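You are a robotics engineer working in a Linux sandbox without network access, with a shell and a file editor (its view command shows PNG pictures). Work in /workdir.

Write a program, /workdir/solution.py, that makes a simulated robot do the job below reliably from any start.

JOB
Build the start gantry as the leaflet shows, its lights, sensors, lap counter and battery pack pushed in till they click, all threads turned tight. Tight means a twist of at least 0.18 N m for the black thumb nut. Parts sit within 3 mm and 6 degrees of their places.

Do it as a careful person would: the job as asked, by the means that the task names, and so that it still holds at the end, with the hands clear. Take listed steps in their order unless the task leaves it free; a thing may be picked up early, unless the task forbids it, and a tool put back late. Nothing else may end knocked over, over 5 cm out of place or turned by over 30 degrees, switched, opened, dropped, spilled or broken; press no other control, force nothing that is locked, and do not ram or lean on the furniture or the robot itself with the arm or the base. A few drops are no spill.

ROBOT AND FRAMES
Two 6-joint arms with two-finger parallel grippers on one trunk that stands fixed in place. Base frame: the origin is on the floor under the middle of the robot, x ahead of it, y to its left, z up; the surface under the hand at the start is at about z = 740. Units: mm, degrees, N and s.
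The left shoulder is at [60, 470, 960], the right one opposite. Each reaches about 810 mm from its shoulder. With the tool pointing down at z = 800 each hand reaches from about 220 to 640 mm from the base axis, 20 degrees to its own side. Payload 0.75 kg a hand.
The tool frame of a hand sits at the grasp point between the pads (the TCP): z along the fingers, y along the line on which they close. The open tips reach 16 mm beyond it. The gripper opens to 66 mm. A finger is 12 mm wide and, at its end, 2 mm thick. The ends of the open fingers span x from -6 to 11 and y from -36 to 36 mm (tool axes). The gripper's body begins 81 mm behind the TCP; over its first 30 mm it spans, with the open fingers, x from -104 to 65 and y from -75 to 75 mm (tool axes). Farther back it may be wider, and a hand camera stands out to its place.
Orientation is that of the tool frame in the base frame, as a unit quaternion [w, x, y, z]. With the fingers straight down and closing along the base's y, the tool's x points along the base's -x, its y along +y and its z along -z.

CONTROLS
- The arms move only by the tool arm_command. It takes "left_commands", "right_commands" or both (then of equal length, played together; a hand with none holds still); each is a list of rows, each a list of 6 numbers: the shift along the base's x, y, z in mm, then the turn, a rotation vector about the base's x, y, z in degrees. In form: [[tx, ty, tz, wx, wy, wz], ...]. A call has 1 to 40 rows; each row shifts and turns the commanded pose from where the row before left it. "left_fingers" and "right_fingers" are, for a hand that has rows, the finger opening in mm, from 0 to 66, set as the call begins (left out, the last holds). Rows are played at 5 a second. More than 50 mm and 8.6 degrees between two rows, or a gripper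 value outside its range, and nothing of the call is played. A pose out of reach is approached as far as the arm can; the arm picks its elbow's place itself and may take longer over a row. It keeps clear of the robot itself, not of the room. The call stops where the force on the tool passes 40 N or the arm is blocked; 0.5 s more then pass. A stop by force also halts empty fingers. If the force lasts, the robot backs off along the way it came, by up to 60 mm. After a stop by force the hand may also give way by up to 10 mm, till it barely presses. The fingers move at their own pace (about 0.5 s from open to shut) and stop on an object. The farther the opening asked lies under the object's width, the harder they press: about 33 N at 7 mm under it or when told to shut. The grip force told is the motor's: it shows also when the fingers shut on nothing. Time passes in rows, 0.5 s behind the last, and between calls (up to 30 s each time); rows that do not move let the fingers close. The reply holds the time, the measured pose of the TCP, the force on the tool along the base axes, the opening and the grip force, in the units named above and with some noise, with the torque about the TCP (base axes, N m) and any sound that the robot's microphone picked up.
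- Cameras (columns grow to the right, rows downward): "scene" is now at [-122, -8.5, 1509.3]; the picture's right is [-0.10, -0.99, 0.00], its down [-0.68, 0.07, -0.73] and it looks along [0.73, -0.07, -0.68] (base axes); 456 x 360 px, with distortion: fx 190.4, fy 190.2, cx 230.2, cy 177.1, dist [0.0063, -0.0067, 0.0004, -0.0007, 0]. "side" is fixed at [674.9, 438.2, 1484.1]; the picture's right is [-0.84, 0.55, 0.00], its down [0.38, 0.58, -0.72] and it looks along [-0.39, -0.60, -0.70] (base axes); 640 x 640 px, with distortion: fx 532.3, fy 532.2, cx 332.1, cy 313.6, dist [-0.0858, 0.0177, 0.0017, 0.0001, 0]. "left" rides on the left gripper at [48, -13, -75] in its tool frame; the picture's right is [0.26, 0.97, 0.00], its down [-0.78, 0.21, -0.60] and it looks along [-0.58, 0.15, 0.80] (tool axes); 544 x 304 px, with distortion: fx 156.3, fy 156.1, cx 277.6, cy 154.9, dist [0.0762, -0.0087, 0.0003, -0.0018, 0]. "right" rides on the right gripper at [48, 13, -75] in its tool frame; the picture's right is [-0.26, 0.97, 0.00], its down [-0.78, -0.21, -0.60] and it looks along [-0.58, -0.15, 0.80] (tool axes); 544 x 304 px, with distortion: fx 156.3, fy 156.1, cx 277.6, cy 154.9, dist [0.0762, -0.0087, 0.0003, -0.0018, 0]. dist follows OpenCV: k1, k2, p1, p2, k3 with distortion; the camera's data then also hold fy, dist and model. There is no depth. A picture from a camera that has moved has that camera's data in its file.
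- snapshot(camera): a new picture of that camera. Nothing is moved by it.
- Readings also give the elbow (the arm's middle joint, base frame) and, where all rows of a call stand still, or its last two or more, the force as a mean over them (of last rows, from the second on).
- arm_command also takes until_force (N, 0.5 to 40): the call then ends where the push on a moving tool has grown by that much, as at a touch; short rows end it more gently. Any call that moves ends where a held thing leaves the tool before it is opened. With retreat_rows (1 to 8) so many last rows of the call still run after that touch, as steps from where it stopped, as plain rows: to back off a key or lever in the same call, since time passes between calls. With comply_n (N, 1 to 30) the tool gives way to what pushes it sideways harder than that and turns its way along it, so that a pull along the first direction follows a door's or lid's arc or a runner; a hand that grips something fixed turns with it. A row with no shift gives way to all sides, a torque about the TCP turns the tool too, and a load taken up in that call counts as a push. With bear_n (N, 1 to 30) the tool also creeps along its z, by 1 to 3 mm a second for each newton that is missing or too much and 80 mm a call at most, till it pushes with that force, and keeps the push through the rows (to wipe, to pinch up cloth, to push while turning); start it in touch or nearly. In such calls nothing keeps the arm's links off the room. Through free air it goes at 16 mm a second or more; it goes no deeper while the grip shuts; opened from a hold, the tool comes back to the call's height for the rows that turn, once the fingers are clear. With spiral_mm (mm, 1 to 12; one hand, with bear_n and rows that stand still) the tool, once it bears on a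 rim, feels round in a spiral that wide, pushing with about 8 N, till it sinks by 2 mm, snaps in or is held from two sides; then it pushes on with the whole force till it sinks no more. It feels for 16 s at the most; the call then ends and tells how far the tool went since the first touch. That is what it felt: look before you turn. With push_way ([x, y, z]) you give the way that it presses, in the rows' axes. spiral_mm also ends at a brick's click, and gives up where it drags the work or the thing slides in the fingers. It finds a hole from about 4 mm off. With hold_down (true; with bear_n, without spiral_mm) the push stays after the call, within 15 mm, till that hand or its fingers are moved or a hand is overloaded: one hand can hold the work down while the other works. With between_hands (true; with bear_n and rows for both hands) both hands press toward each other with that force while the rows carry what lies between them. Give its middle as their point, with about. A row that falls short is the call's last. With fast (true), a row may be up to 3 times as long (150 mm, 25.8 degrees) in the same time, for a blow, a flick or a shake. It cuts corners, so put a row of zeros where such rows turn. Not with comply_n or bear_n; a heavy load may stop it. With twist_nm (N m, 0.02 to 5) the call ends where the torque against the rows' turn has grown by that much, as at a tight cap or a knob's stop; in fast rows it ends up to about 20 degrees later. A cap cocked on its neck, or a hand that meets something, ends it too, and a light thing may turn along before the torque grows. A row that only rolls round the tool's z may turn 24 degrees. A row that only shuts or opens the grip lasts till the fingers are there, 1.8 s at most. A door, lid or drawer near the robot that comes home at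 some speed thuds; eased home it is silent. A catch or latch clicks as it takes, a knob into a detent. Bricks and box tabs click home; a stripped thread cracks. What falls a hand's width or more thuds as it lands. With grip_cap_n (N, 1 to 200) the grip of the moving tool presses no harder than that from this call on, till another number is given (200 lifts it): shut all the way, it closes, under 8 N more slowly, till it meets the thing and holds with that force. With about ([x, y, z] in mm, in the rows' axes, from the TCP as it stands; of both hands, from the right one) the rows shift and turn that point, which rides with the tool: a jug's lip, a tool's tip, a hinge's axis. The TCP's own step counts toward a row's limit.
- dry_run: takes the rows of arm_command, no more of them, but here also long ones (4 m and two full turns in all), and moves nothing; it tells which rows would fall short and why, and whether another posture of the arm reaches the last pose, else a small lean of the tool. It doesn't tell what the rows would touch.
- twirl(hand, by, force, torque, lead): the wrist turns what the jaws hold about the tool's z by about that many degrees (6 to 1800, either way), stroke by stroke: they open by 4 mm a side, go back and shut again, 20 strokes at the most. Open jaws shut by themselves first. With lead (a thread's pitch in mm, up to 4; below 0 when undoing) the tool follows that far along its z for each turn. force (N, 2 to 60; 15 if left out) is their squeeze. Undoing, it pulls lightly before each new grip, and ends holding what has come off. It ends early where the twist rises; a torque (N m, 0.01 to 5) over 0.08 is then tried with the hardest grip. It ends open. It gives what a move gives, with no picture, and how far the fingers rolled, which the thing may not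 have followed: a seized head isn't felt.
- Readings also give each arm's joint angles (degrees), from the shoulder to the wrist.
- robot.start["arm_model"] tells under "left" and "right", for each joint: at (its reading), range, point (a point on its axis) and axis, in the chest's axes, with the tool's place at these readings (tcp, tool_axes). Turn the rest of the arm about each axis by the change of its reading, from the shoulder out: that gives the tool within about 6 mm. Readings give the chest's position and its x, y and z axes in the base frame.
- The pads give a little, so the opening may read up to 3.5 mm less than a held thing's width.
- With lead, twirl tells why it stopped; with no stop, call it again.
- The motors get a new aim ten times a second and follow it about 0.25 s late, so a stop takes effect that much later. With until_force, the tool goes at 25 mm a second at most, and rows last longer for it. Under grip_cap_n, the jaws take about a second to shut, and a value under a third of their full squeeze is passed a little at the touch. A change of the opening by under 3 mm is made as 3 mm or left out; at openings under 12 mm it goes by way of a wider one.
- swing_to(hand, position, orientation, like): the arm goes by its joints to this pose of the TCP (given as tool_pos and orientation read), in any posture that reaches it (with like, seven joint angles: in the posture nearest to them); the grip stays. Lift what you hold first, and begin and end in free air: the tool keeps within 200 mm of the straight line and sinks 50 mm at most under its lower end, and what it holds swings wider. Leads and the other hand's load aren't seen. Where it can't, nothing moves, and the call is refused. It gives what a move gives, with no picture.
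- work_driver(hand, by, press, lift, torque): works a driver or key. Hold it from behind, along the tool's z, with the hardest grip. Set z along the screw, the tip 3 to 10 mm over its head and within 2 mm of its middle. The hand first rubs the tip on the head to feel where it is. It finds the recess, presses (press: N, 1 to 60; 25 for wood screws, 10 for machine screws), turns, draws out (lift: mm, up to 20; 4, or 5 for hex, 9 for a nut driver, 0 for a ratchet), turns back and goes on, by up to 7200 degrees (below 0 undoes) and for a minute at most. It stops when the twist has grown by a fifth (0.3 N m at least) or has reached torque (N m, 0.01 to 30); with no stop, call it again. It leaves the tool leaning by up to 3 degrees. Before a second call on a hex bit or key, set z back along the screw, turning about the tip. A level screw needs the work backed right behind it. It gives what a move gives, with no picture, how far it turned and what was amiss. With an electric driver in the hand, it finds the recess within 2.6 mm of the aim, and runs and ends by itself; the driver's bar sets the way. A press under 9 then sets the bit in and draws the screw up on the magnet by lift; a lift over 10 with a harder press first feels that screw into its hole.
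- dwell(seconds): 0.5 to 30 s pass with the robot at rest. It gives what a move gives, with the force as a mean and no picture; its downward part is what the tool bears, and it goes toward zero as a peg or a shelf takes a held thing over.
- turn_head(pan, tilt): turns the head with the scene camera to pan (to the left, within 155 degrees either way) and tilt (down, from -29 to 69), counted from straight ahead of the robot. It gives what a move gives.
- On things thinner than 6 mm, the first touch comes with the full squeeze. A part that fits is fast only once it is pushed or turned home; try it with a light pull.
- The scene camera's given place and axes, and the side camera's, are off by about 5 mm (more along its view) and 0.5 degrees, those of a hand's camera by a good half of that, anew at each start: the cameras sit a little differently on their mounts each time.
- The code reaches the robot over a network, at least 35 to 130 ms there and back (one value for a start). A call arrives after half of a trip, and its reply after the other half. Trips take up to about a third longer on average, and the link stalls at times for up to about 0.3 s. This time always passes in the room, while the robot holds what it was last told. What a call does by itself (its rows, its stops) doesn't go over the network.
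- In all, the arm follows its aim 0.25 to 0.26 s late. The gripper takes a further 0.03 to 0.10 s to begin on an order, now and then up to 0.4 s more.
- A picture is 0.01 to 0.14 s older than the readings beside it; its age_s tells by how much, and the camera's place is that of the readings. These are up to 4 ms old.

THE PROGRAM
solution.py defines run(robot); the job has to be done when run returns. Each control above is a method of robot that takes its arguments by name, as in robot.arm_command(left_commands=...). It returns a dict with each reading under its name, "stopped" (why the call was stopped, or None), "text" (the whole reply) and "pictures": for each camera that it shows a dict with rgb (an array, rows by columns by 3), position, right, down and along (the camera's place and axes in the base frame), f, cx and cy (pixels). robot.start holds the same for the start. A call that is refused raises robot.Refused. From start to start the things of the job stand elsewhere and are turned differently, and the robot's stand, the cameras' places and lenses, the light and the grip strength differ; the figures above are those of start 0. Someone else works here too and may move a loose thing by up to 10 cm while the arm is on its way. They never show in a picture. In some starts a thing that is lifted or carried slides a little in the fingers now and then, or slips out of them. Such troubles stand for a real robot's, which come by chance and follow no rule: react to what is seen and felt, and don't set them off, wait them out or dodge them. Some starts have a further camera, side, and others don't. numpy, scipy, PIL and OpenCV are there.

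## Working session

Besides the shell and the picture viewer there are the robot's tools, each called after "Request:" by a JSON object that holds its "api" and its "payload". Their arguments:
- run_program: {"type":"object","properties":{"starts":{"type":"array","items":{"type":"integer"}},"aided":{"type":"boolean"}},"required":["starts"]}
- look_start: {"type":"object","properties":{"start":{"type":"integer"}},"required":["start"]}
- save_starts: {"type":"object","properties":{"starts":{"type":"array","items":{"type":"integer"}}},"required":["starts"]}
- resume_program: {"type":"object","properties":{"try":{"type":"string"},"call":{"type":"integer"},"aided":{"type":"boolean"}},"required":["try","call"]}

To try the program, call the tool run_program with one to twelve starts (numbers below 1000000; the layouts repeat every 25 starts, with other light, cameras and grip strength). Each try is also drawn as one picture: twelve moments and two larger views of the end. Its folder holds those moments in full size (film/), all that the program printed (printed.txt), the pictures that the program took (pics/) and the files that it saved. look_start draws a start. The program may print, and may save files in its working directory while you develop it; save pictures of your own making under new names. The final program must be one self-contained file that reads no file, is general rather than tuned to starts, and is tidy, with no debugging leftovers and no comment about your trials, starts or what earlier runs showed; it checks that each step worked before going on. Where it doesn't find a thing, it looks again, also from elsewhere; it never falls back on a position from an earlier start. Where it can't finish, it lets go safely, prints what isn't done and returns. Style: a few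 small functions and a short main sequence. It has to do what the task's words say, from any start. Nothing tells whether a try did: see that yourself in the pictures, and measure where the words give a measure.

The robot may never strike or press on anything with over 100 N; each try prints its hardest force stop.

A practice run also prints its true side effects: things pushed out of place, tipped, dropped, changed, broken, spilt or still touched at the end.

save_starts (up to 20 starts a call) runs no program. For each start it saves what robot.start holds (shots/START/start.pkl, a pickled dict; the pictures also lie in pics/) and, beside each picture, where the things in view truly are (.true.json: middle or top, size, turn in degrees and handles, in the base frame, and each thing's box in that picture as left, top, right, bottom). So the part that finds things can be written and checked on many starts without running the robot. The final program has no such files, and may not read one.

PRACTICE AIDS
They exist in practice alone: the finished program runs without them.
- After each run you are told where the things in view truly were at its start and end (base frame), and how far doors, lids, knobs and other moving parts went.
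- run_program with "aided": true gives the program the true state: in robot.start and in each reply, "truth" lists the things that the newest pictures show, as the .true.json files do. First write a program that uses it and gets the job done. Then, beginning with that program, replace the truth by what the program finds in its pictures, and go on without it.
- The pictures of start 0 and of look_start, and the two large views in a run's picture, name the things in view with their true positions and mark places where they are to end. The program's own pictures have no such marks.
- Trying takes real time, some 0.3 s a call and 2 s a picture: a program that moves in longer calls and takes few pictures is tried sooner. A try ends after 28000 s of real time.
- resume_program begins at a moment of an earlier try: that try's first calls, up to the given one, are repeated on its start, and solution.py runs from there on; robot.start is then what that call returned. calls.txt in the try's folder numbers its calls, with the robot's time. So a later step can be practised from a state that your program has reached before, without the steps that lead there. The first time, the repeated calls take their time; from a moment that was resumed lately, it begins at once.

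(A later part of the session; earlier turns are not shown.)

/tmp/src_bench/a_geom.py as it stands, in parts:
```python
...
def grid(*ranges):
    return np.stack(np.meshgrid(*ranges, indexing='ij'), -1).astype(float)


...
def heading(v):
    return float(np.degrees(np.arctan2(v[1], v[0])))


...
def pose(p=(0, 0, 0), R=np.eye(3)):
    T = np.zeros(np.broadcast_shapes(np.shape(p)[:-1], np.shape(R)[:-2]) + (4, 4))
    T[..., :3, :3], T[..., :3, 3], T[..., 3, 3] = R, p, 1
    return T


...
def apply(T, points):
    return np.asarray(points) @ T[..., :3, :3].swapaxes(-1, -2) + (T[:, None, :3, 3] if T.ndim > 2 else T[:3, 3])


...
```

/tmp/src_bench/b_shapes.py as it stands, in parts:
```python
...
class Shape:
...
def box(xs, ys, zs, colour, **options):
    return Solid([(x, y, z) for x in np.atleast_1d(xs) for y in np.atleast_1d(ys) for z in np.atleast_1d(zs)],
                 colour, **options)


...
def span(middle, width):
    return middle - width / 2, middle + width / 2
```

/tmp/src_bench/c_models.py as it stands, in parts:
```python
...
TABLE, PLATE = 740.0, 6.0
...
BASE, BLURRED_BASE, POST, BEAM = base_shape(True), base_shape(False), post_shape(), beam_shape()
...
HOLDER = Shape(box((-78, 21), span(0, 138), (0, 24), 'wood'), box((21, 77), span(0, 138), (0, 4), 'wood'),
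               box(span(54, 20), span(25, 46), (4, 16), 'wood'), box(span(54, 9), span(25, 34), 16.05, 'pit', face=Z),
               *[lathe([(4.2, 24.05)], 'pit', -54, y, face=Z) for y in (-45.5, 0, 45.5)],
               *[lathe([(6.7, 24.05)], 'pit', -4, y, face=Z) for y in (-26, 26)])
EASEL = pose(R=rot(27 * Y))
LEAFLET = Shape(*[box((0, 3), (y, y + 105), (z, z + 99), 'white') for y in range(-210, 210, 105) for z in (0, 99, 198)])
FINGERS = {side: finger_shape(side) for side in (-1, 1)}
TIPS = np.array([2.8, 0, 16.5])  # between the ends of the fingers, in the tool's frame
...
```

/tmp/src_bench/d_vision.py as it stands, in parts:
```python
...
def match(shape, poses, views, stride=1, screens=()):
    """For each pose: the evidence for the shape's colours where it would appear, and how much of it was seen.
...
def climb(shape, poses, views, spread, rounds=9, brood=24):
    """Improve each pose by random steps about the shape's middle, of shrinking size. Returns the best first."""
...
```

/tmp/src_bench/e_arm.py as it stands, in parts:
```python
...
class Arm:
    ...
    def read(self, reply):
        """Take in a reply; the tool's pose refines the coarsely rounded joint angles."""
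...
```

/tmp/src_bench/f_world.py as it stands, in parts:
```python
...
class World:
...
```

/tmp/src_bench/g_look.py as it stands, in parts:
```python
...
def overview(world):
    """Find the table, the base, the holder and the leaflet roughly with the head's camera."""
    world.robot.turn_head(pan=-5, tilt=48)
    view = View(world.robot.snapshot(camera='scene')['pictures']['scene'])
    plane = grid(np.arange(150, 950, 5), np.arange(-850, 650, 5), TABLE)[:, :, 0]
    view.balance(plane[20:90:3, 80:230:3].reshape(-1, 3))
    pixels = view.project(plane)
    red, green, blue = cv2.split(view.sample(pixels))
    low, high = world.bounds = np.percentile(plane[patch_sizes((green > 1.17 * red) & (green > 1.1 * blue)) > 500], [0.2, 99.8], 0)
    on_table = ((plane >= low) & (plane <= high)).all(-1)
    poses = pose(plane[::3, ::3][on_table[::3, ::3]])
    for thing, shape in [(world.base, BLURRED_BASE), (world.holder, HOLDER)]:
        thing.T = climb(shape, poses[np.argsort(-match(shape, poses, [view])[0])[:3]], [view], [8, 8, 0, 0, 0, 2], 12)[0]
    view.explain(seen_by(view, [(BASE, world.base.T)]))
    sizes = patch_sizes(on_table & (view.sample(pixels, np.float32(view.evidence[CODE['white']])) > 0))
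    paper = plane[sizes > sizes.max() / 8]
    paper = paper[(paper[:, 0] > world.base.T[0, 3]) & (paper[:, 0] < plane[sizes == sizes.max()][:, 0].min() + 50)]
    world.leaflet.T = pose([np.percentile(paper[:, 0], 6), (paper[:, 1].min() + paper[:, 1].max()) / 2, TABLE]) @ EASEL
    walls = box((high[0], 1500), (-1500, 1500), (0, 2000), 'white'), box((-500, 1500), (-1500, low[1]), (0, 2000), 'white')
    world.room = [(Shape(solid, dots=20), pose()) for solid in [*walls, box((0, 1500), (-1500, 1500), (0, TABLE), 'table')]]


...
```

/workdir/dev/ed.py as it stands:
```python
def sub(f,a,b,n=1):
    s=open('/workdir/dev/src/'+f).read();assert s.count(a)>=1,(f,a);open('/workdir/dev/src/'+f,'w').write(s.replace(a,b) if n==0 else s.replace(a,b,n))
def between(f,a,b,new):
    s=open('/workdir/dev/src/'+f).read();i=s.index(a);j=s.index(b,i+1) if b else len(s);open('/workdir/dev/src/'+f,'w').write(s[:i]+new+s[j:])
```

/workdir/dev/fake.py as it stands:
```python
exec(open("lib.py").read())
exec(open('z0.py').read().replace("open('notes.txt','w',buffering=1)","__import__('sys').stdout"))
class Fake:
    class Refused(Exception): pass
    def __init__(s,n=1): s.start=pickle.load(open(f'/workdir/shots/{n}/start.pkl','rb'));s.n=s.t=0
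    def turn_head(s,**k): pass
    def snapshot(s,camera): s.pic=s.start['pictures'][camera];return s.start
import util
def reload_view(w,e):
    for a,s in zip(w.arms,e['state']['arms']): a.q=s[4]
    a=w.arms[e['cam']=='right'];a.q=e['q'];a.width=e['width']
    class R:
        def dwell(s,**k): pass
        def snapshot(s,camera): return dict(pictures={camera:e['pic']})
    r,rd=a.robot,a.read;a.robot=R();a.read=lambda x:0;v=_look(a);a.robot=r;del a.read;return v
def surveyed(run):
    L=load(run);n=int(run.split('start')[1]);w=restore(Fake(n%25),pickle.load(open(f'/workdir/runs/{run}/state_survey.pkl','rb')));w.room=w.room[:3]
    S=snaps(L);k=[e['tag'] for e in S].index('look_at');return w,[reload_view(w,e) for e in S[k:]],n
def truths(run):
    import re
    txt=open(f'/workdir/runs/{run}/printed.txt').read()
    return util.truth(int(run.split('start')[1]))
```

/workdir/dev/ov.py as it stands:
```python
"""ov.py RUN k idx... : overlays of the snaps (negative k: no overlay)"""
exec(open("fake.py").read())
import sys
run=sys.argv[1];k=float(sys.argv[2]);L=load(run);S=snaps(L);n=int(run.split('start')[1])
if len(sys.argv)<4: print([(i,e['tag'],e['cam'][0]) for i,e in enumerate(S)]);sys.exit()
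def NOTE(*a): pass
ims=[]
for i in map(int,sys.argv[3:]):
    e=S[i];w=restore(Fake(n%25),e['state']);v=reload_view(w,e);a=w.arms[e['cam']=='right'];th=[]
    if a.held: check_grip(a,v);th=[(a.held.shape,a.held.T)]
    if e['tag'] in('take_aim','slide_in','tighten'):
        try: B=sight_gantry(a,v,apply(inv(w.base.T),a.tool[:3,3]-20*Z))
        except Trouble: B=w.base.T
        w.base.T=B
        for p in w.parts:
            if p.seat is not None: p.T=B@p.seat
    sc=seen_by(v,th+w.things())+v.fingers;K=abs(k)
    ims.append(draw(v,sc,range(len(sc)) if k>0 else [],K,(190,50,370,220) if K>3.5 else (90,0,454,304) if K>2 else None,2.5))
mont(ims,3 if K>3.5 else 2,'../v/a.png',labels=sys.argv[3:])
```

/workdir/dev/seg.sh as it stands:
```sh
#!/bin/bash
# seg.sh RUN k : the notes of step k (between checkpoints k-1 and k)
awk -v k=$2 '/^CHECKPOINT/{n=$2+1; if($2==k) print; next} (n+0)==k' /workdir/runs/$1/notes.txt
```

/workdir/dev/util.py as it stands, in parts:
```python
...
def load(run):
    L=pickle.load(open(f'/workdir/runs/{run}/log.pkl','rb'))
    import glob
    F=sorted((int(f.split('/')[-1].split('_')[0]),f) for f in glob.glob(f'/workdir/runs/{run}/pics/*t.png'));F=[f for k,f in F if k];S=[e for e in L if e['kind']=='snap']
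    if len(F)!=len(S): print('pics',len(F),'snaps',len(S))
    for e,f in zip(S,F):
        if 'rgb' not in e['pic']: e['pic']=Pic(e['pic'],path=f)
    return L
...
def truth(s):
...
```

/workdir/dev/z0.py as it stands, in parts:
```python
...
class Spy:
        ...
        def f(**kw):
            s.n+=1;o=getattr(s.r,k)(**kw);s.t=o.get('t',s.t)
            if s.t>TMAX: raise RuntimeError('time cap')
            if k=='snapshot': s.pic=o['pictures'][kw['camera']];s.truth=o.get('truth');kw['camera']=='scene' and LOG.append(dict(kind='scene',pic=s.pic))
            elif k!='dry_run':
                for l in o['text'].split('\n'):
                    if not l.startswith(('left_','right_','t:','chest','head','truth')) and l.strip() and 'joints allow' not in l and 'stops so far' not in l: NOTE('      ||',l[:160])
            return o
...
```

View /workdir/v/a.png

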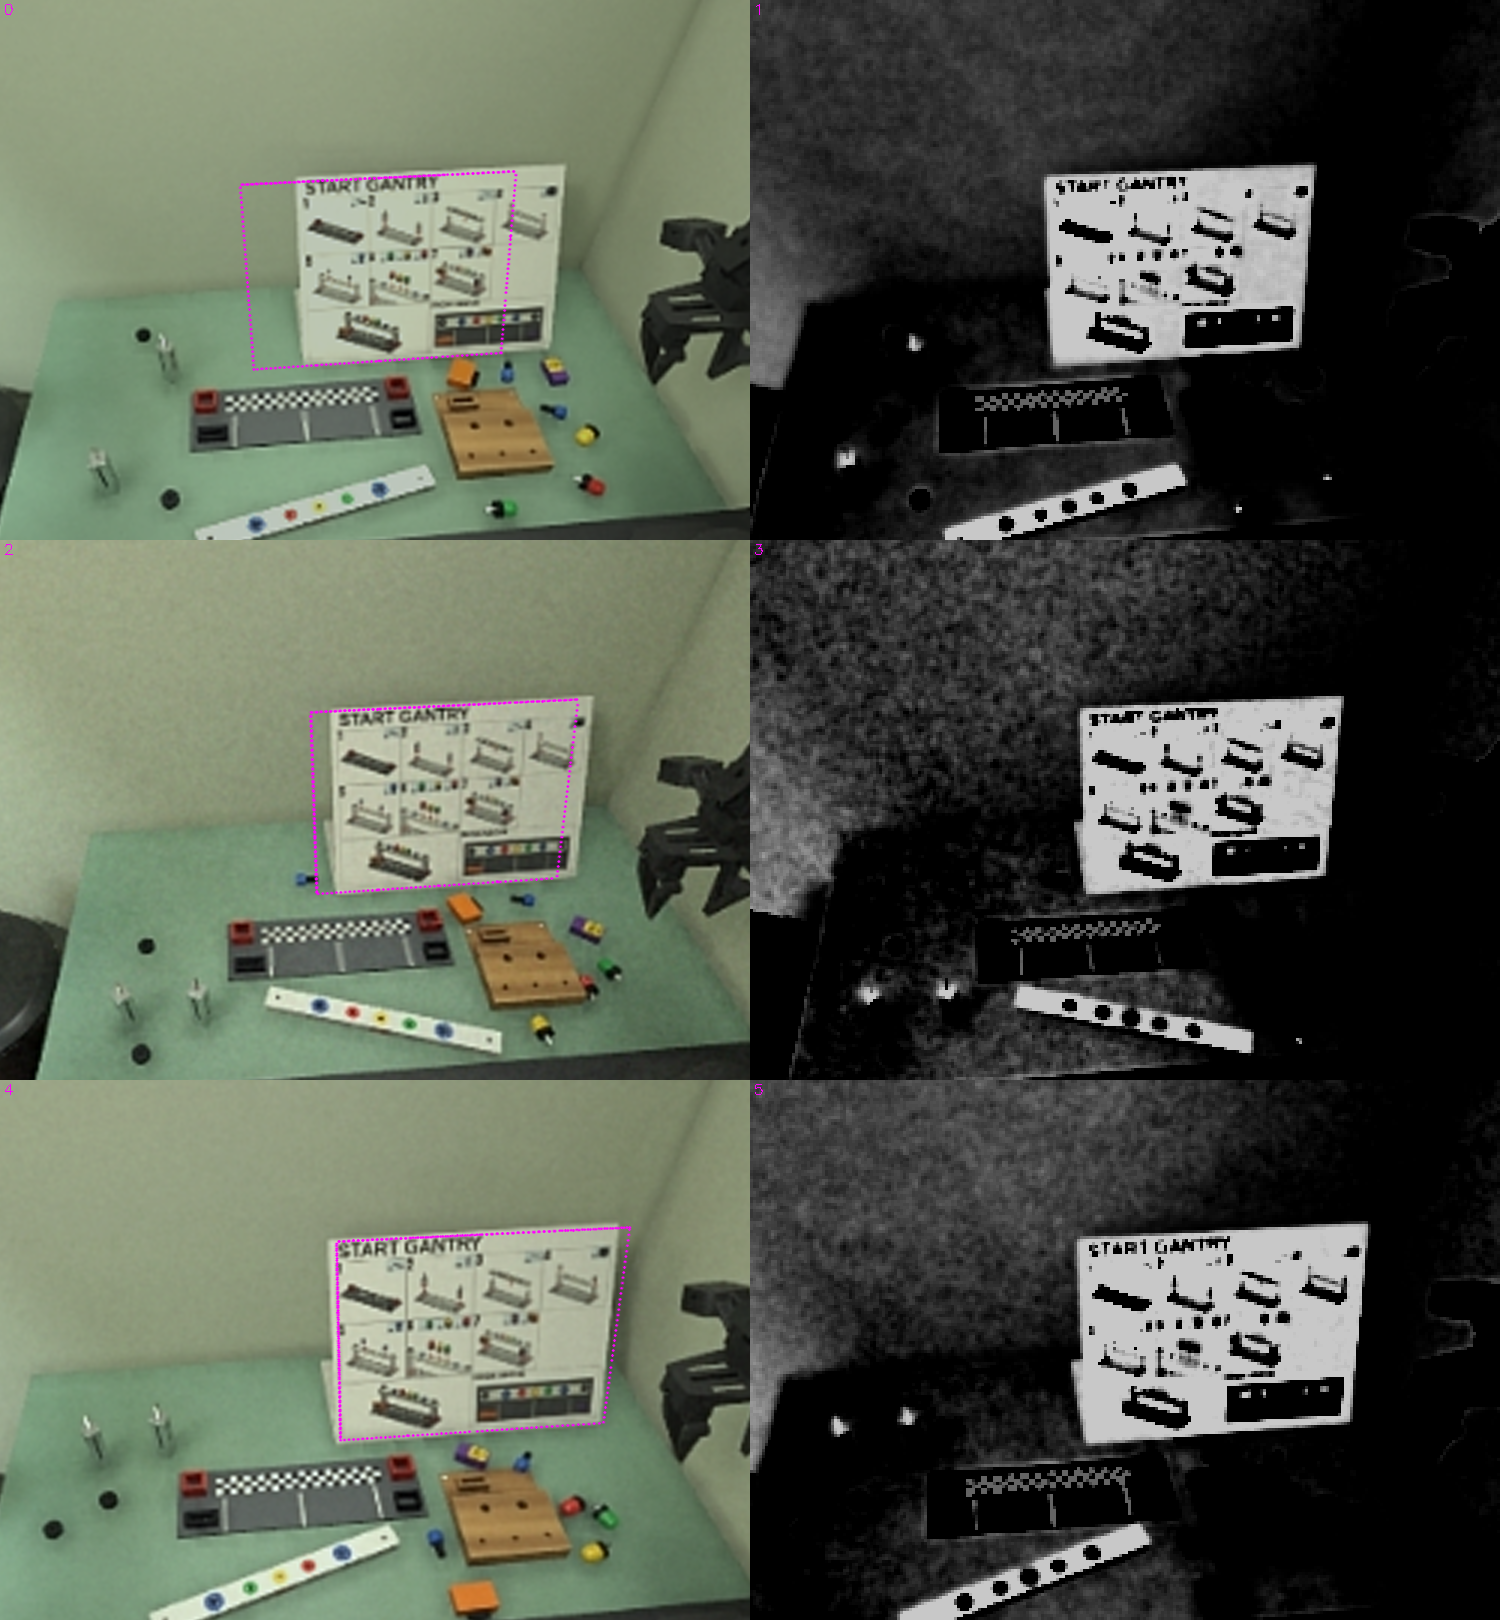

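```bash
cd /workdir/dev; python - <<'E'
exec(open('/workdir/dev/ed.py').read())
sub('c_models.py',"FINGERS = {","""LEAFLET_FOOT = Shape(box(0, span(0, 420), (0, 110), 'white', face=-X), box(-0.1, (-190, -2), (14, 68), 'plate', face=-X),
                     box(-0.1, span(0, 420), (-30, 0), 'table', face=-X))
FINGERS = {""")
between('g_look.py',"    on_table = ((plane >= low)","    walls = box(",'''    places = grid(np.arange(low[0], high[0] - 140, 15), np.arange(low[1], high[1], 15), TABLE).reshape(-1, 3)
    for thing, shape, tilt in [(world.base, BLURRED_BASE, pose()), (world.holder, HOLDER, pose()), (world.leaflet, LEAFLET_FOOT, EASEL)]:
        poses = pose(places) @ tilt
        thing.T = climb(shape, poses[np.argsort(-match(shape, poses, [view])[0])[:3]], [view], [8, 8, 0, 0, 0, 2], 12)[0]
''')
E
cat > t76.py <<'E'
exec(open("fake.py").read())
import sys,glob
rows=[]
def one(name,n,pic):
    R=Fake(n%25);R.start=dict(R.start,pictures=dict(scene=pic));w=World(R);overview(w)
    tr=util.truth(n%25);g=lambda s:[x for x in tr if x['name']==s][0];b=np.array(g('start line base')['centre']);lf=g('leaflet')
    e=np.r_[(apply(w.leaflet.T,LEAFLET.middle)-w.base.T[:3,3]-lf['centre']+b)[:2],heading(w.leaflet.T[:3,0])-90-lf['yaw'],(w.base.T[:3,3]-b)[:2],(w.holder.T[:3,3]-w.base.T[:3,3])[:2]]
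    rows.append(e);print(name,e.round(),flush=True) if np.abs(e[:3]-[-24,0,0]).max()>12 or np.abs(e[3:5]).max()>25 or len(rows)<4 else 0
if sys.argv[1]=='runs':
  for r in sorted(glob.glob('/workdir/runs/0[23][3467]_*')):
    run=r.split('/')[-1];e=[e for e in load(run) if e['kind']=='scene']
    if e: one(run,int(run.split('start')[1]),e[0]['pic'])
else:
  for r in sorted(glob.glob('/workdir/shots/*/start.pkl')): n=int(r.split('/')[3]);one(n,n,pickle.load(open(r,'rb'))['pictures']['scene'])
rows=np.array(rows);print(len(rows),rows.mean(0),rows.std(0),rows.min(0),rows.max(0),sep='\n')
E
python t76.py runs > /tmp/a.txt 2>&1 & python t76.py shots > /tmp/b.txt 2>&1; wait; cat /tmp/a.txt /tmp/b.txt
```

```text
023_start126 [ -24.   -4.   -1.   -2.   -7.  -59. -271.]
023_start127 [ -22.   -1.   -0.   -9.    1.  -56. -271.]
023_start130 [ -22.   -2.   -0.    2.   -7.  -53. -277.]
024_start149 [ -12.   -4.    0.    5.   -3.  -59. -273.]
57
[ -19.55   -2.16    0.36    3.54   -0.27  -59.46 -273.46]
[3.34 2.55 0.93 7.52 5.38 2.49 2.84]
[ -27.2   -10.44   -1.28  -10.71   -9.63  -65.21 -280.98]
[ -11.9     2.05    3.01   21.97   13.19  -53.1  -267.78]
0 [ -21.   -9.    0.    6.   -1.  -59. -279.]
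1 [ -23.    2.   -0.    8.    1.  -57. -270.]
10 [ -25.   -6.   -0.    7.   -3.  -60. -278.]
20 [ -16.   -4.   -1.   27.   -4.  -64. -281.]
202 [ -22.  -76.   -1.   -6.   -2.  -55. -279.]
218 [ -17.  -21.   -1.    7.    8.  -59. -275.]
227 [ -12. -117.    1.   10.    4.  -59. -277.]
260 [ -10.  -25.   -3.   17.    0.  -61. -271.]
261 [ -15.  -36.   -1.    6.   -1.  -62. -278.]
263 [ -11.   -7.   -1.   18.    1.  -61. -277.]
5 [ -23.  -27.   -1.   -5.   -9.  -60. -274.]
7 [ -21.  -21.    4.    3.   -2.  -62. -275.]
105
[ -20.41   -4.86    0.05    3.94    0.1   -60.55 -273.52]
[ 3.85 14.61  1.41  7.5   6.27  2.76  3.42]
[ -28.5  -117.23   -4.25  -16.53  -17.71  -69.5  -281.53]
[ -10.45    7.72    4.12   27.39   15.57  -55.4  -262.32]
```

```bash
cd /workdir/runs; for r in 033_start30{1,2,7}; do echo == $r; grep -v locate $r/notes.txt | grep -B10 -A1 -E "TROUBLE the (lane|yellow|green)" | grep -E "plan|down|grip|found" | cut -c1-150; done; cd ../dev; python - <<'E'
import cv2,numpy as np
cv2.imwrite('../v/a.png',np.hstack([cv2.imread(f'../shots/{n}/pics/'+sorted(f for f in __import__('os').listdir(f'../shots/{n}/pics') if f.endswith('scene.png'))[0]) for n in(202,227,261)]))
E
for g in '02[3467]' 033; do echo $g $(cat ../runs/${g}_*/notes.txt | grep -c "^  down") $(cat ../runs/${g}_*/notes.txt | grep -A4 "^  down" | grep -c TROUBLE); done
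```

```text
== 033_start301
plan lane sensor 8.21 right 19.40 [320.2, -105.0, 750.0]
  grip [0.81, 0.72] [0.2, 0.2, 0.3, -0.1, 1.5, 0.2]
  down [-1.6, -2.3, -0.8, -0.5, 0.2, 0.3]
plan lane sensor 4.55 right 20 None
  found lane sensor [(1.15, 1, 300, -113, 750)]
== 033_start302
plan lane sensor 8.28 right 19.30 [320.2, -102.0, 750.0]
  grip [0.8, 0.74] [0.4, 0.1, 0.7, -0.0, -1.3, -0.1]
  down [-1.9, -2.3, -0.9, -0.6, 0.5, 0.1]
plan lane sensor 4.17 right 20 None
  found lane sensor [(1.23, 1, 300, -109, 750)]
== 033_start307
plan lane sensor 7.90 right 19.50 [256.5, 9.5, 750.0]
  grip [0.71, 0.65] [1.6, 0.3, -1.4, 0.0, 1.6, -0.3]
  down [-1.2, -2.4, 1.0, -0.6, 0.4, -0.3]
plan lane sensor 3.58 right 20 None
  found lane sensor [(1.2, 1, 266, -7, 750)]
plan yellow light 6.88 right 43.20 [254.5, -96.5, 753.5]
  grip [0.78, 0.72] [0.4, 0.1, -0.8, 0.8, -1.2, 0.7]
  down [-1.7, -3.2, 0.1, -0.7, 0.5, -0.1]
plan yellow light 3.04 right 22 None
  found yellow light [(1.21, 1, 262, -123, 752)]
plan green light 7.01 right 43.20 [254.5, -96.5, 753.5]
  grip [0.78, 0.69] [-0.8, 0.1, 0.0, 0.5, -0.8, 0.5]
  down [-0.6, -0.3, -0.4, 0.1, 0.2, -0.2]
plan green light 3.04 right 22 None
  found green light [(1.2, 1, 278, -105, 752)]
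02[3467] 147 10
033 43 5
```

View /workdir/v/a.png

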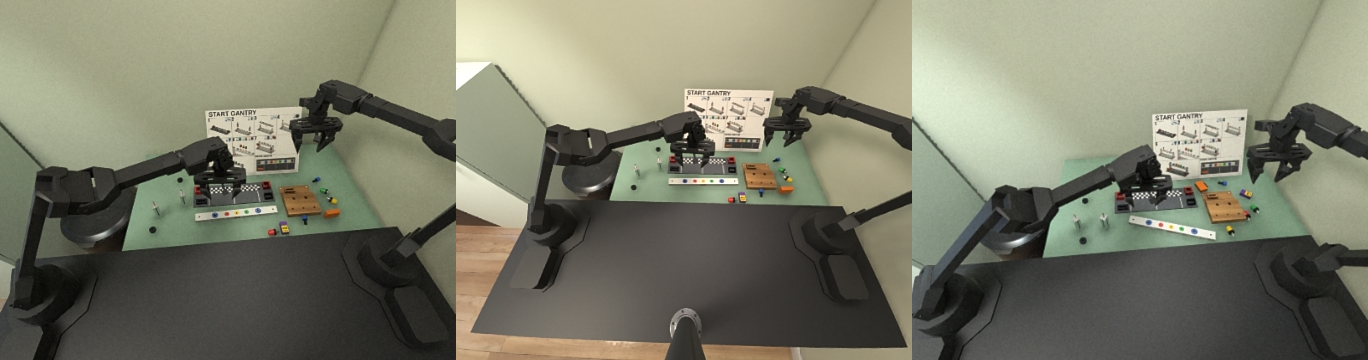

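```bash
cd /workdir/dev; python - <<'E'
import glob,re,numpy as np
G=[];S=[];TH=[];LE=[]
for r in sorted(glob.glob('../runs/02[67]_*')+glob.glob('../runs/033_*')):
    if r.endswith('304'): continue
    L=open(r+'/notes.txt').read().split('\n');last=''
    for i,l in enumerate(L):
        if l.startswith(' # '): snap=l.split()[1]
        if l.startswith('plan') or l.startswith('tighten'): last=l[:22]
        if l.startswith('  gantry'): G.append((float(l.split()[1]),r[-8:],snap,last))
        if l.startswith('    then'): TH.append((float(l.split()[1]),r[-8:],snap,last))
        if l.startswith('  left'): LE.append((float(l.split()[1]),r[-8:],snap,last))
        if l.startswith('    settle') and not L[i+1].startswith('    settle'):
            m=np.array(eval(l[11:]));S.append((round(float(np.linalg.norm(m[:3])),1),m[:3].tolist(),r[-8:],snap,last))
for X in(G,TH,LE): print(len(X),*sorted(X)[:10],sep='\n')
print(len(S),*sorted(S)[::-1][:14],sep='\n')
E
python ov.py 033_start300 2 108 109 110 112
```

```text
2394
(0.39, 'start300', '110', 'plan lane sensor 3.74 ')
(0.55, 'start155', '102', 'plan green light 1.89 ')
(0.57, 'start154', '55', 'plan thumb nut 0.18 le')
(0.58, 'start150', '104', 'plan lane sensor 3.98 ')
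(0.58, 'start154', '56', 'plan thumb nut 0.18 le')
(0.58, 'start192', '108', 'plan green light 2.57 ')
(0.59, 'start157', '101', 'plan red light 3.43 ri')
(0.59, 'start302', '107', 'plan green light 1.85 ')
(0.61, 'start153', '51', 'plan thumb nut 0.28 le')
(0.61, 'start302', '108', 'plan green light 1.85 ')
1907
(0.21, 'start154', '55', 'plan thumb nut 0.18 le')
(0.26, 'start186', '52', 'plan thumb nut 0.15 le')
(0.27, 'start154', '56', 'plan thumb nut 0.18 le')
(0.33, 'start308', '58', 'plan thumb nut 0.15 le')
(0.34, 'start186', '50', 'plan thumb nut 0.15 le')
(0.35, 'start186', '51', 'plan thumb nut 0.15 le')
(0.39, 'start308', '56', 'plan thumb nut 0.15 le')
(0.45, 'start308', '57', 'plan thumb nut 0.15 le')
(0.46, 'start311', '67', 'plan thumb nut 0.17 le')
(0.47, 'start153', '50', 'plan thumb nut 0.28 le')
164
(0.43, 'start184', '66', 'plan post 1.17 right 2')
(0.55, 'start311', '58', 'plan post 0.54 right 2')
(0.56, 'start186', '41', 'plan post 0.55 right 2')
(0.62, 'start166', '89', 'tighten right 0.00 38')
(0.67, 'start151', '81', 'tighten right 0.00 38')
(0.67, 'start183', '82', 'tighten right 0.00 38')
(0.67, 'start186', '79', 'tighten right 0.00 38')
(0.67, 'start196', '71', 'tighten right 0.00 38')
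(0.68, 'start156', '76', 'tighten right 0.00 38')
(0.68, 'start195', '90', 'tighten right 0.00 38')
2248
(11.1, [-5.8, 0.4, -9.4], 'start154', '55', 'plan thumb nut 0.18 le')
(9.6, [4.7, -1.9, 8.1], 'start154', '56', 'plan thumb nut 0.18 le')
(7.2, [1.5, 0.3, 7.0], 'start169', '92', 'plan thumb nut 0.14 ri')
(6.6, [-0.9, -1.7, -6.3], 'start185', '37', 'plan post 0.32 right 2')
(5.7, [2.0, -0.6, 5.3], 'start303', '87', 'tighten left 20.00 11')
(5.2, [1.4, 1.1, 4.9], 'start164', '104', 'plan lane sensor 1.61 ')
(5.1, [0.1, -0.1, -5.1], 'start310', '62', 'tighten left 0.00 38')
(5.1, [-0.6, -0.1, -5.1], 'start154', '70', 'tighten left 0.00 38')
(4.8, [-0.7, -1.8, 4.4], 'start166', '53', 'plan thumb nut 0.16 le')
(4.8, [-1.1, -1.4, -4.5], 'start185', '66', 'tighten left 0.00 38')
(4.7, [-0.4, -0.7, -4.6], 'start155', '65', 'tighten left 0.00 38')
(4.6, [0.6, 1.1, 4.4], 'start192', '44', 'plan beam 0.60 right 3')
(4.5, [3.2, 0.4, 3.2], 'start154', '57', 'plan thumb nut 0.18 le')
(4.5, [2.2, -0.9, 3.8], 'start305', '60', 'tighten left 0.00 38')
```

View /workdir/v/a.png

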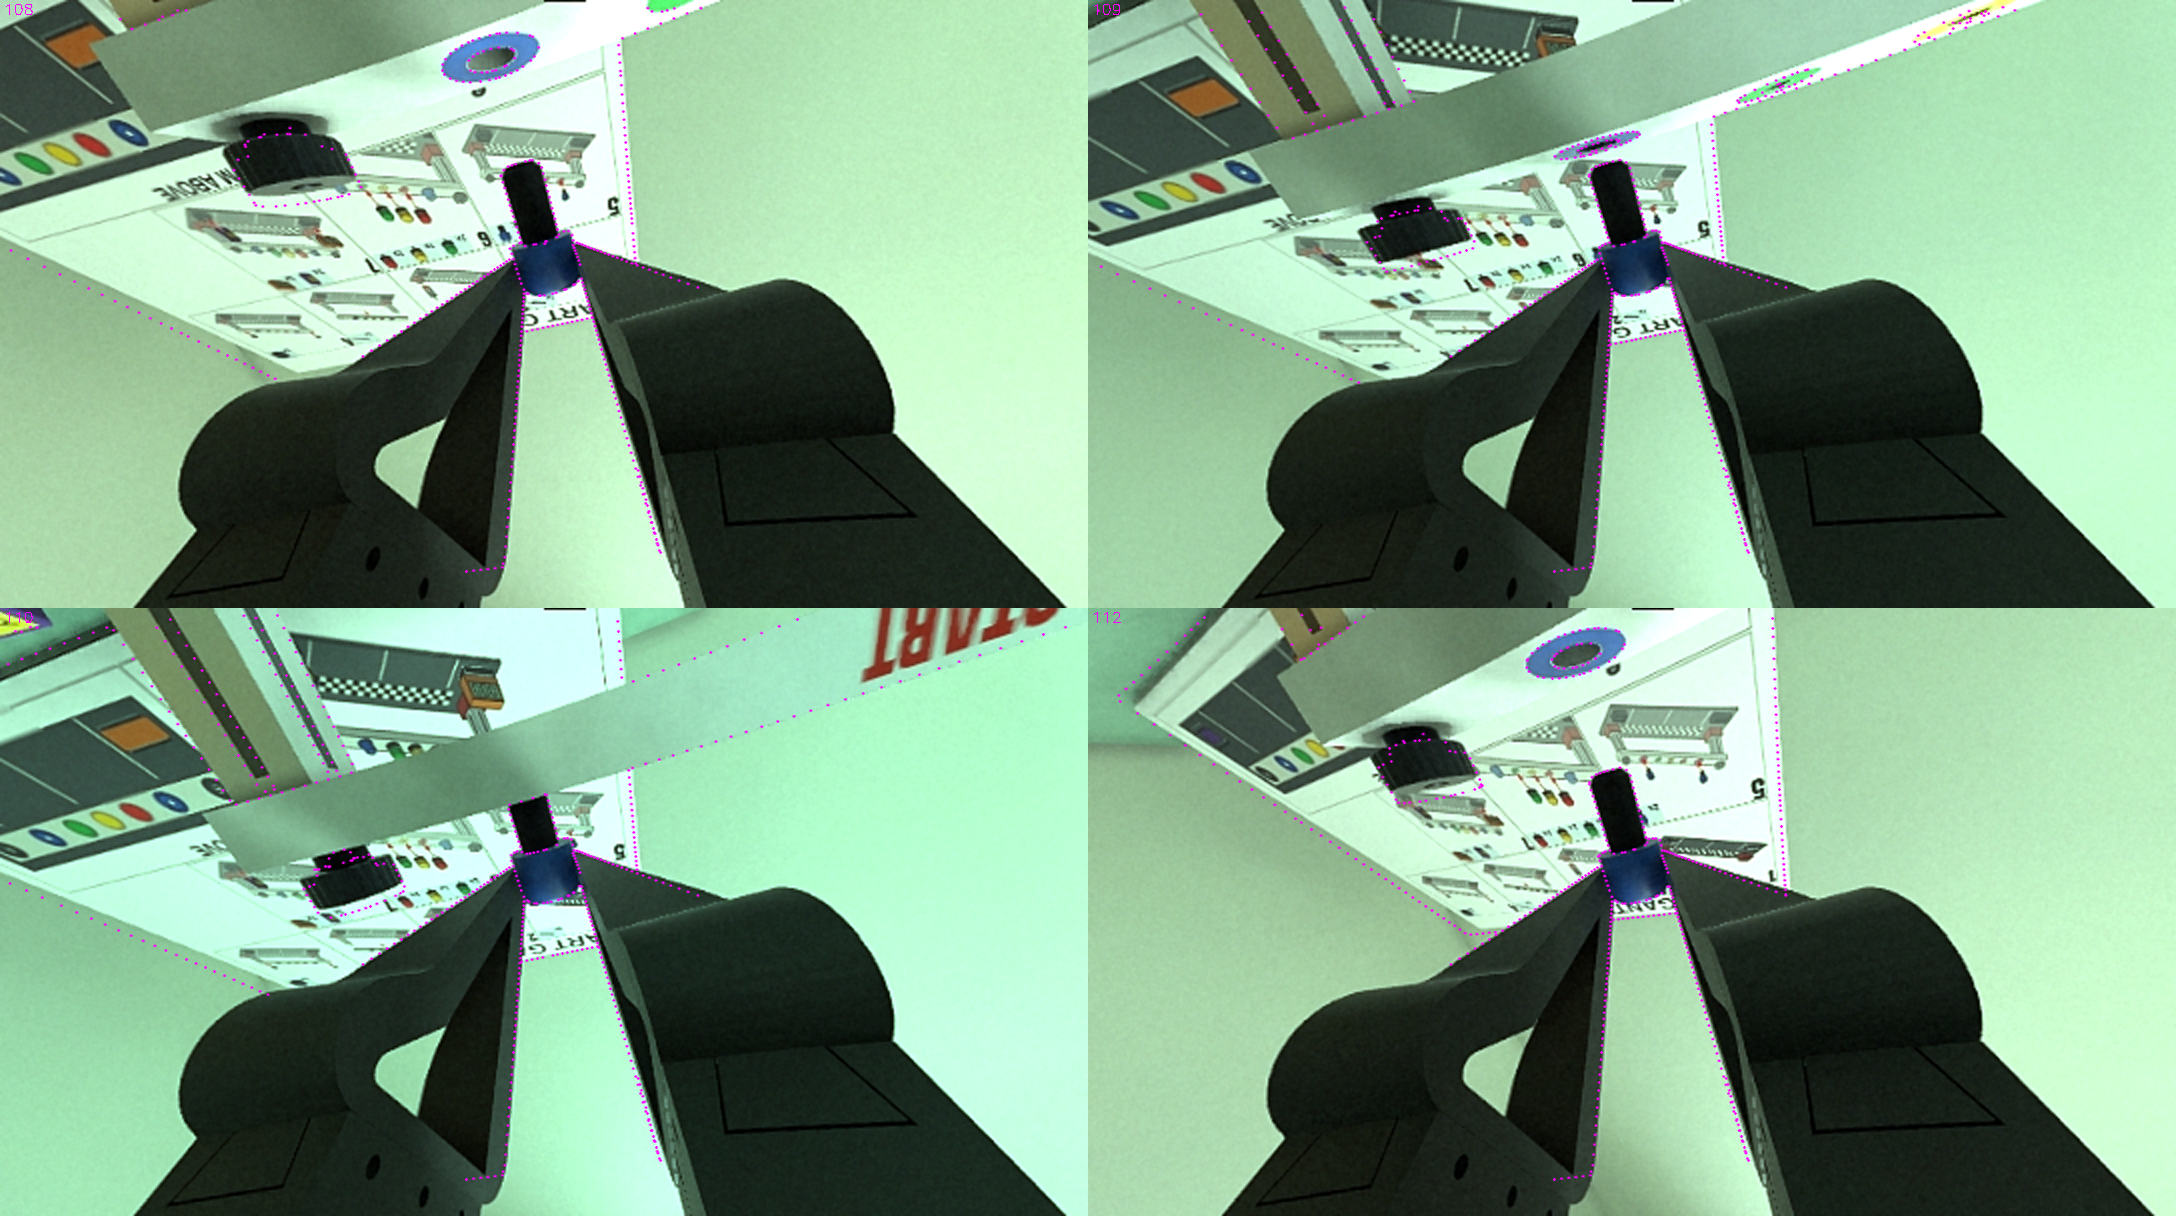

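```bash
cd /workdir/dev; ./seg.sh 026_start154 4 | grep -v -E "locate|turned" | sed -n '9,62p' | cut -c1-150; echo; ./seg.sh 033_start308 4 | grep -v -E "locate|turned" | sed -n '9,36p' | cut -c1-150; python ov.py 033_start308 2 56 57 58 59
```

```text
  width 24.20 26
plan thumb nut 0.15 left 25.20 None
 # 51 call 259 t 511.00
  grip [0.83, 0.69] [-0.0, 0.1, -0.6, -0.0, -1.9, -0.0]
  gantry 0.89 [1.0, -1.0, 0.0, 0.0, 0.1, 0.1]
    then 0.93 [0.3, 0.1, 0.1, -0.0, 0.0, -0.3]
  aim [-0.5, 2.4, 29.0] 29.29 [1.8, 0.7, -0.2] [2.8, -2.0, 0.3]
    settle [-0.2, -1.8, 0.5, -0.1, 0.1, -0.2]
    settle [-0.2, 0.1, 0.9, -0.2, -0.3, 0.3]
 # 52 call 264 t 519.40
  grip [0.82, 0.52] [-0.0, -0.0, 0.1, -0.0, -0.8, -0.0]
  gantry 0.92 [2.3, -2.6, 1.5, 0.9, 0.9, -0.1]
    then 0.95 [0.3, 0.1, 0.2, -0.0, 0.0, -0.3]
  aim [-3.4, -3.6, 2.4] 2.58 [-0.9, -1.3, 0.3] [2.9, -2.5, 12.4]
  depth 0.92
    settle [-0.2, -0.1, 0.2, -0.1, -0.1, 0.1]
 # 53 call 267 t 523.50
  grip [0.86, 0.71] [0.1, -0.0, -0.1, -0.0, -0.1, -0.0]
  gantry 0.90 [-3.2, 2.1, 0.3, 0.1, -0.1, 0.6]
    then 0.93 [0.2, 0.2, 0.3, -0.0, 0.0, -0.1]
  aim [0.3, 0.5, 5.6] 5.67 [0.1, 0.4, -0.2] [0.7, -1.4, 2.6]
  probe [0.6, -1.6, 3.3, -0.6, -0.3, -0.0] [1.8, -0.8, 7.3]
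  wiggled [2.1, -3.1, 3.4, -0.7, -0.3, -0.0] [4.3, -2.9, 9.6]
 # 54 call 271 t 531.30
  grip [0.79, 0.63] [-0.1, 0.0, -0.1, -0.2, -3.7, -0.1]
  gantry 0.90 [2.1, -2.1, 1.5, 0.8, 0.6, -0.2]
    then 0.93 [0.1, 0.1, 0.2, -0.0, 0.0, -0.1]
  aim [-0.6, -0.7, -1.5] -1.18 [1.6, 1.1, 0.3] [4.2, -3.2, 10.3]
  first stroke 15
** TROUBLE a place is out of reach
plan thumb nut 0.18 left 25.20 None
 # 55 call 276 t 538.60
  grip [0.81, 0.63] [-0.2, -0.0, 0.1, -0.1, -1.4, -0.0]
  gantry 0.57 [-0.3, 1.1, -0.4, 0.3, 0.8, 0.3]
    then 0.21 [0.3, 0.1, -0.0, 0.0, -0.0, -0.3]
  aim [-1.5, 0.7, 23.2] 23.37 [1.4, 0.4, -0.2] [4.8, -3.5, -1.0]
    settle [-6.5, 0.7, -11.1, 1.0, 1.3, -0.6]
    settle [-5.2, 0.1, -10.4, 0.6, 0.9, -0.2]
    settle [-5.8, 0.4, -9.4, 0.9, 1.0, -0.1]
 # 56 call 282 t 549.70
  grip [0.73, 0.58] [2.1, 0.1, -4.4, -0.0, -1.3, -0.0]
  gantry 0.58 [-1.2, -0.6, 0.4, 0.2, 0.2, 0.2]
    then 0.27 [0.2, -2.6, -0.0, -0.0, -0.0, -0.1]
  aim [4.9, -2.7, 19.0] 19.23 [-1.1, -1.4, -0.0] [1.3, 2.6, 26.6]
  depth -15.73
    settle [6.4, -1.1, 11.7, -1.2, -0.8, 1.1]
    settle [7.4, -0.5, 10.9, -0.8, -1.3, 0.5]
    settle [4.7, -1.9, 8.1, -0.7, -0.9, -0.0]
 # 57 call 287 t 558.50
  grip [0.8, 0.66] [-0.2, -0.0, -0.8, 0.0, 0.2, 0.0]
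  gantry 0.96 [-0.8, 2.9, 0.9, 0.3, 0.0, 0.1]
    then 0.94 [0.2, 0.1, 0.1, -0.0, 0.0, -0.2]
  aim [-3.0, 2.6, 2.5] 2.72 [0.4, 1.5, -0.1] [0.7, 0.6, 7.6]
    settle [4.4, -0.7, 8.8, -0.5, -0.9, 0.2]

plan thumb nut 0.15 left 25.80 None
 # 55 call 289 t 586.10
  grip [0.83, 0.71] [-0.8, 0.3, 0.5, -0.1, -3.3, -0.1]
  gantry 0.78 [0.6, 0.6, -0.6, -0.5, -0.3, 0.1]
    then 0.84 [0.0, 0.0, 0.0, -0.0, 0.0, -0.2]
  aim [-1.6, -1.2, 29.2] 29.62 [-1.2, 3.1, 0.5] [7.5, -8.8, 1.2]
    settle [0.5, -1.0, 2.0, -0.3, -0.2, -0.1]
 # 56 call 293 t 592.60
  grip [0.72, 0.59] [0.4, 0.0, -0.5, -0.2, -2.9, -0.0]
  gantry 0.79 [1.1, -1.6, 0.1, 0.3, 0.2, 0.1]
    then 0.39 [0.5, -0.0, 0.0, -0.0, 0.0, -0.0]
  aim [3.1, -4.3, 3.4] 3.80 [-2.0, 1.6, -0.5] [5.9, -5.7, 10.4]
  depth -0.30
    settle [-0.1, 0.2, -2.2, 0.1, 0.1, 0.0]
 # 57 call 296 t 597.40
  grip [0.81, 0.72] [0.1, -0.1, -0.3, -0.1, -1.0, -0.1]
  gantry 0.73 [-2.0, 0.4, -0.3, -0.0, -0.3, 0.2]
    then 0.45 [-0.0, -0.0, 0.0, -0.0, 0.0, 0.0]
  aim [0.3, 1.1, 9.6] 9.78 [-1.1, 0.6, -0.3] [0.8, -0.9, 2.9]
    settle [-1.2, -0.4, -0.8, 0.1, -0.1, -0.0]
    settle [-0.6, -0.0, -0.2, 0.4, 0.1, -0.1]
  probe [-0.4, -1.1, 3.7, -0.1, -0.0, -0.4] [1.9, -1.6, 5.5]
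  wiggled [1.1, -1.0, 2.6, 0.3, -0.5, -0.4] [5.9, -8.8, 9.3]
 # 58 call 302 t 610.50
  grip [0.61, 0.47] [-0.2, 0.1, 0.5, -0.0, -0.4, -0.0]
  gantry 0.68 [1.2, 0.0, 0.2, 0.1, 0.1, -0.2]
    then 0.33 [0.0, 0.0, -0.0, 0.0, 0.0, -0.1]
  aim [0.1, -1.1, -1.0] -0.89 [-0.0, -0.6, -0.2] [6.1, -6.8, 9.1]
```

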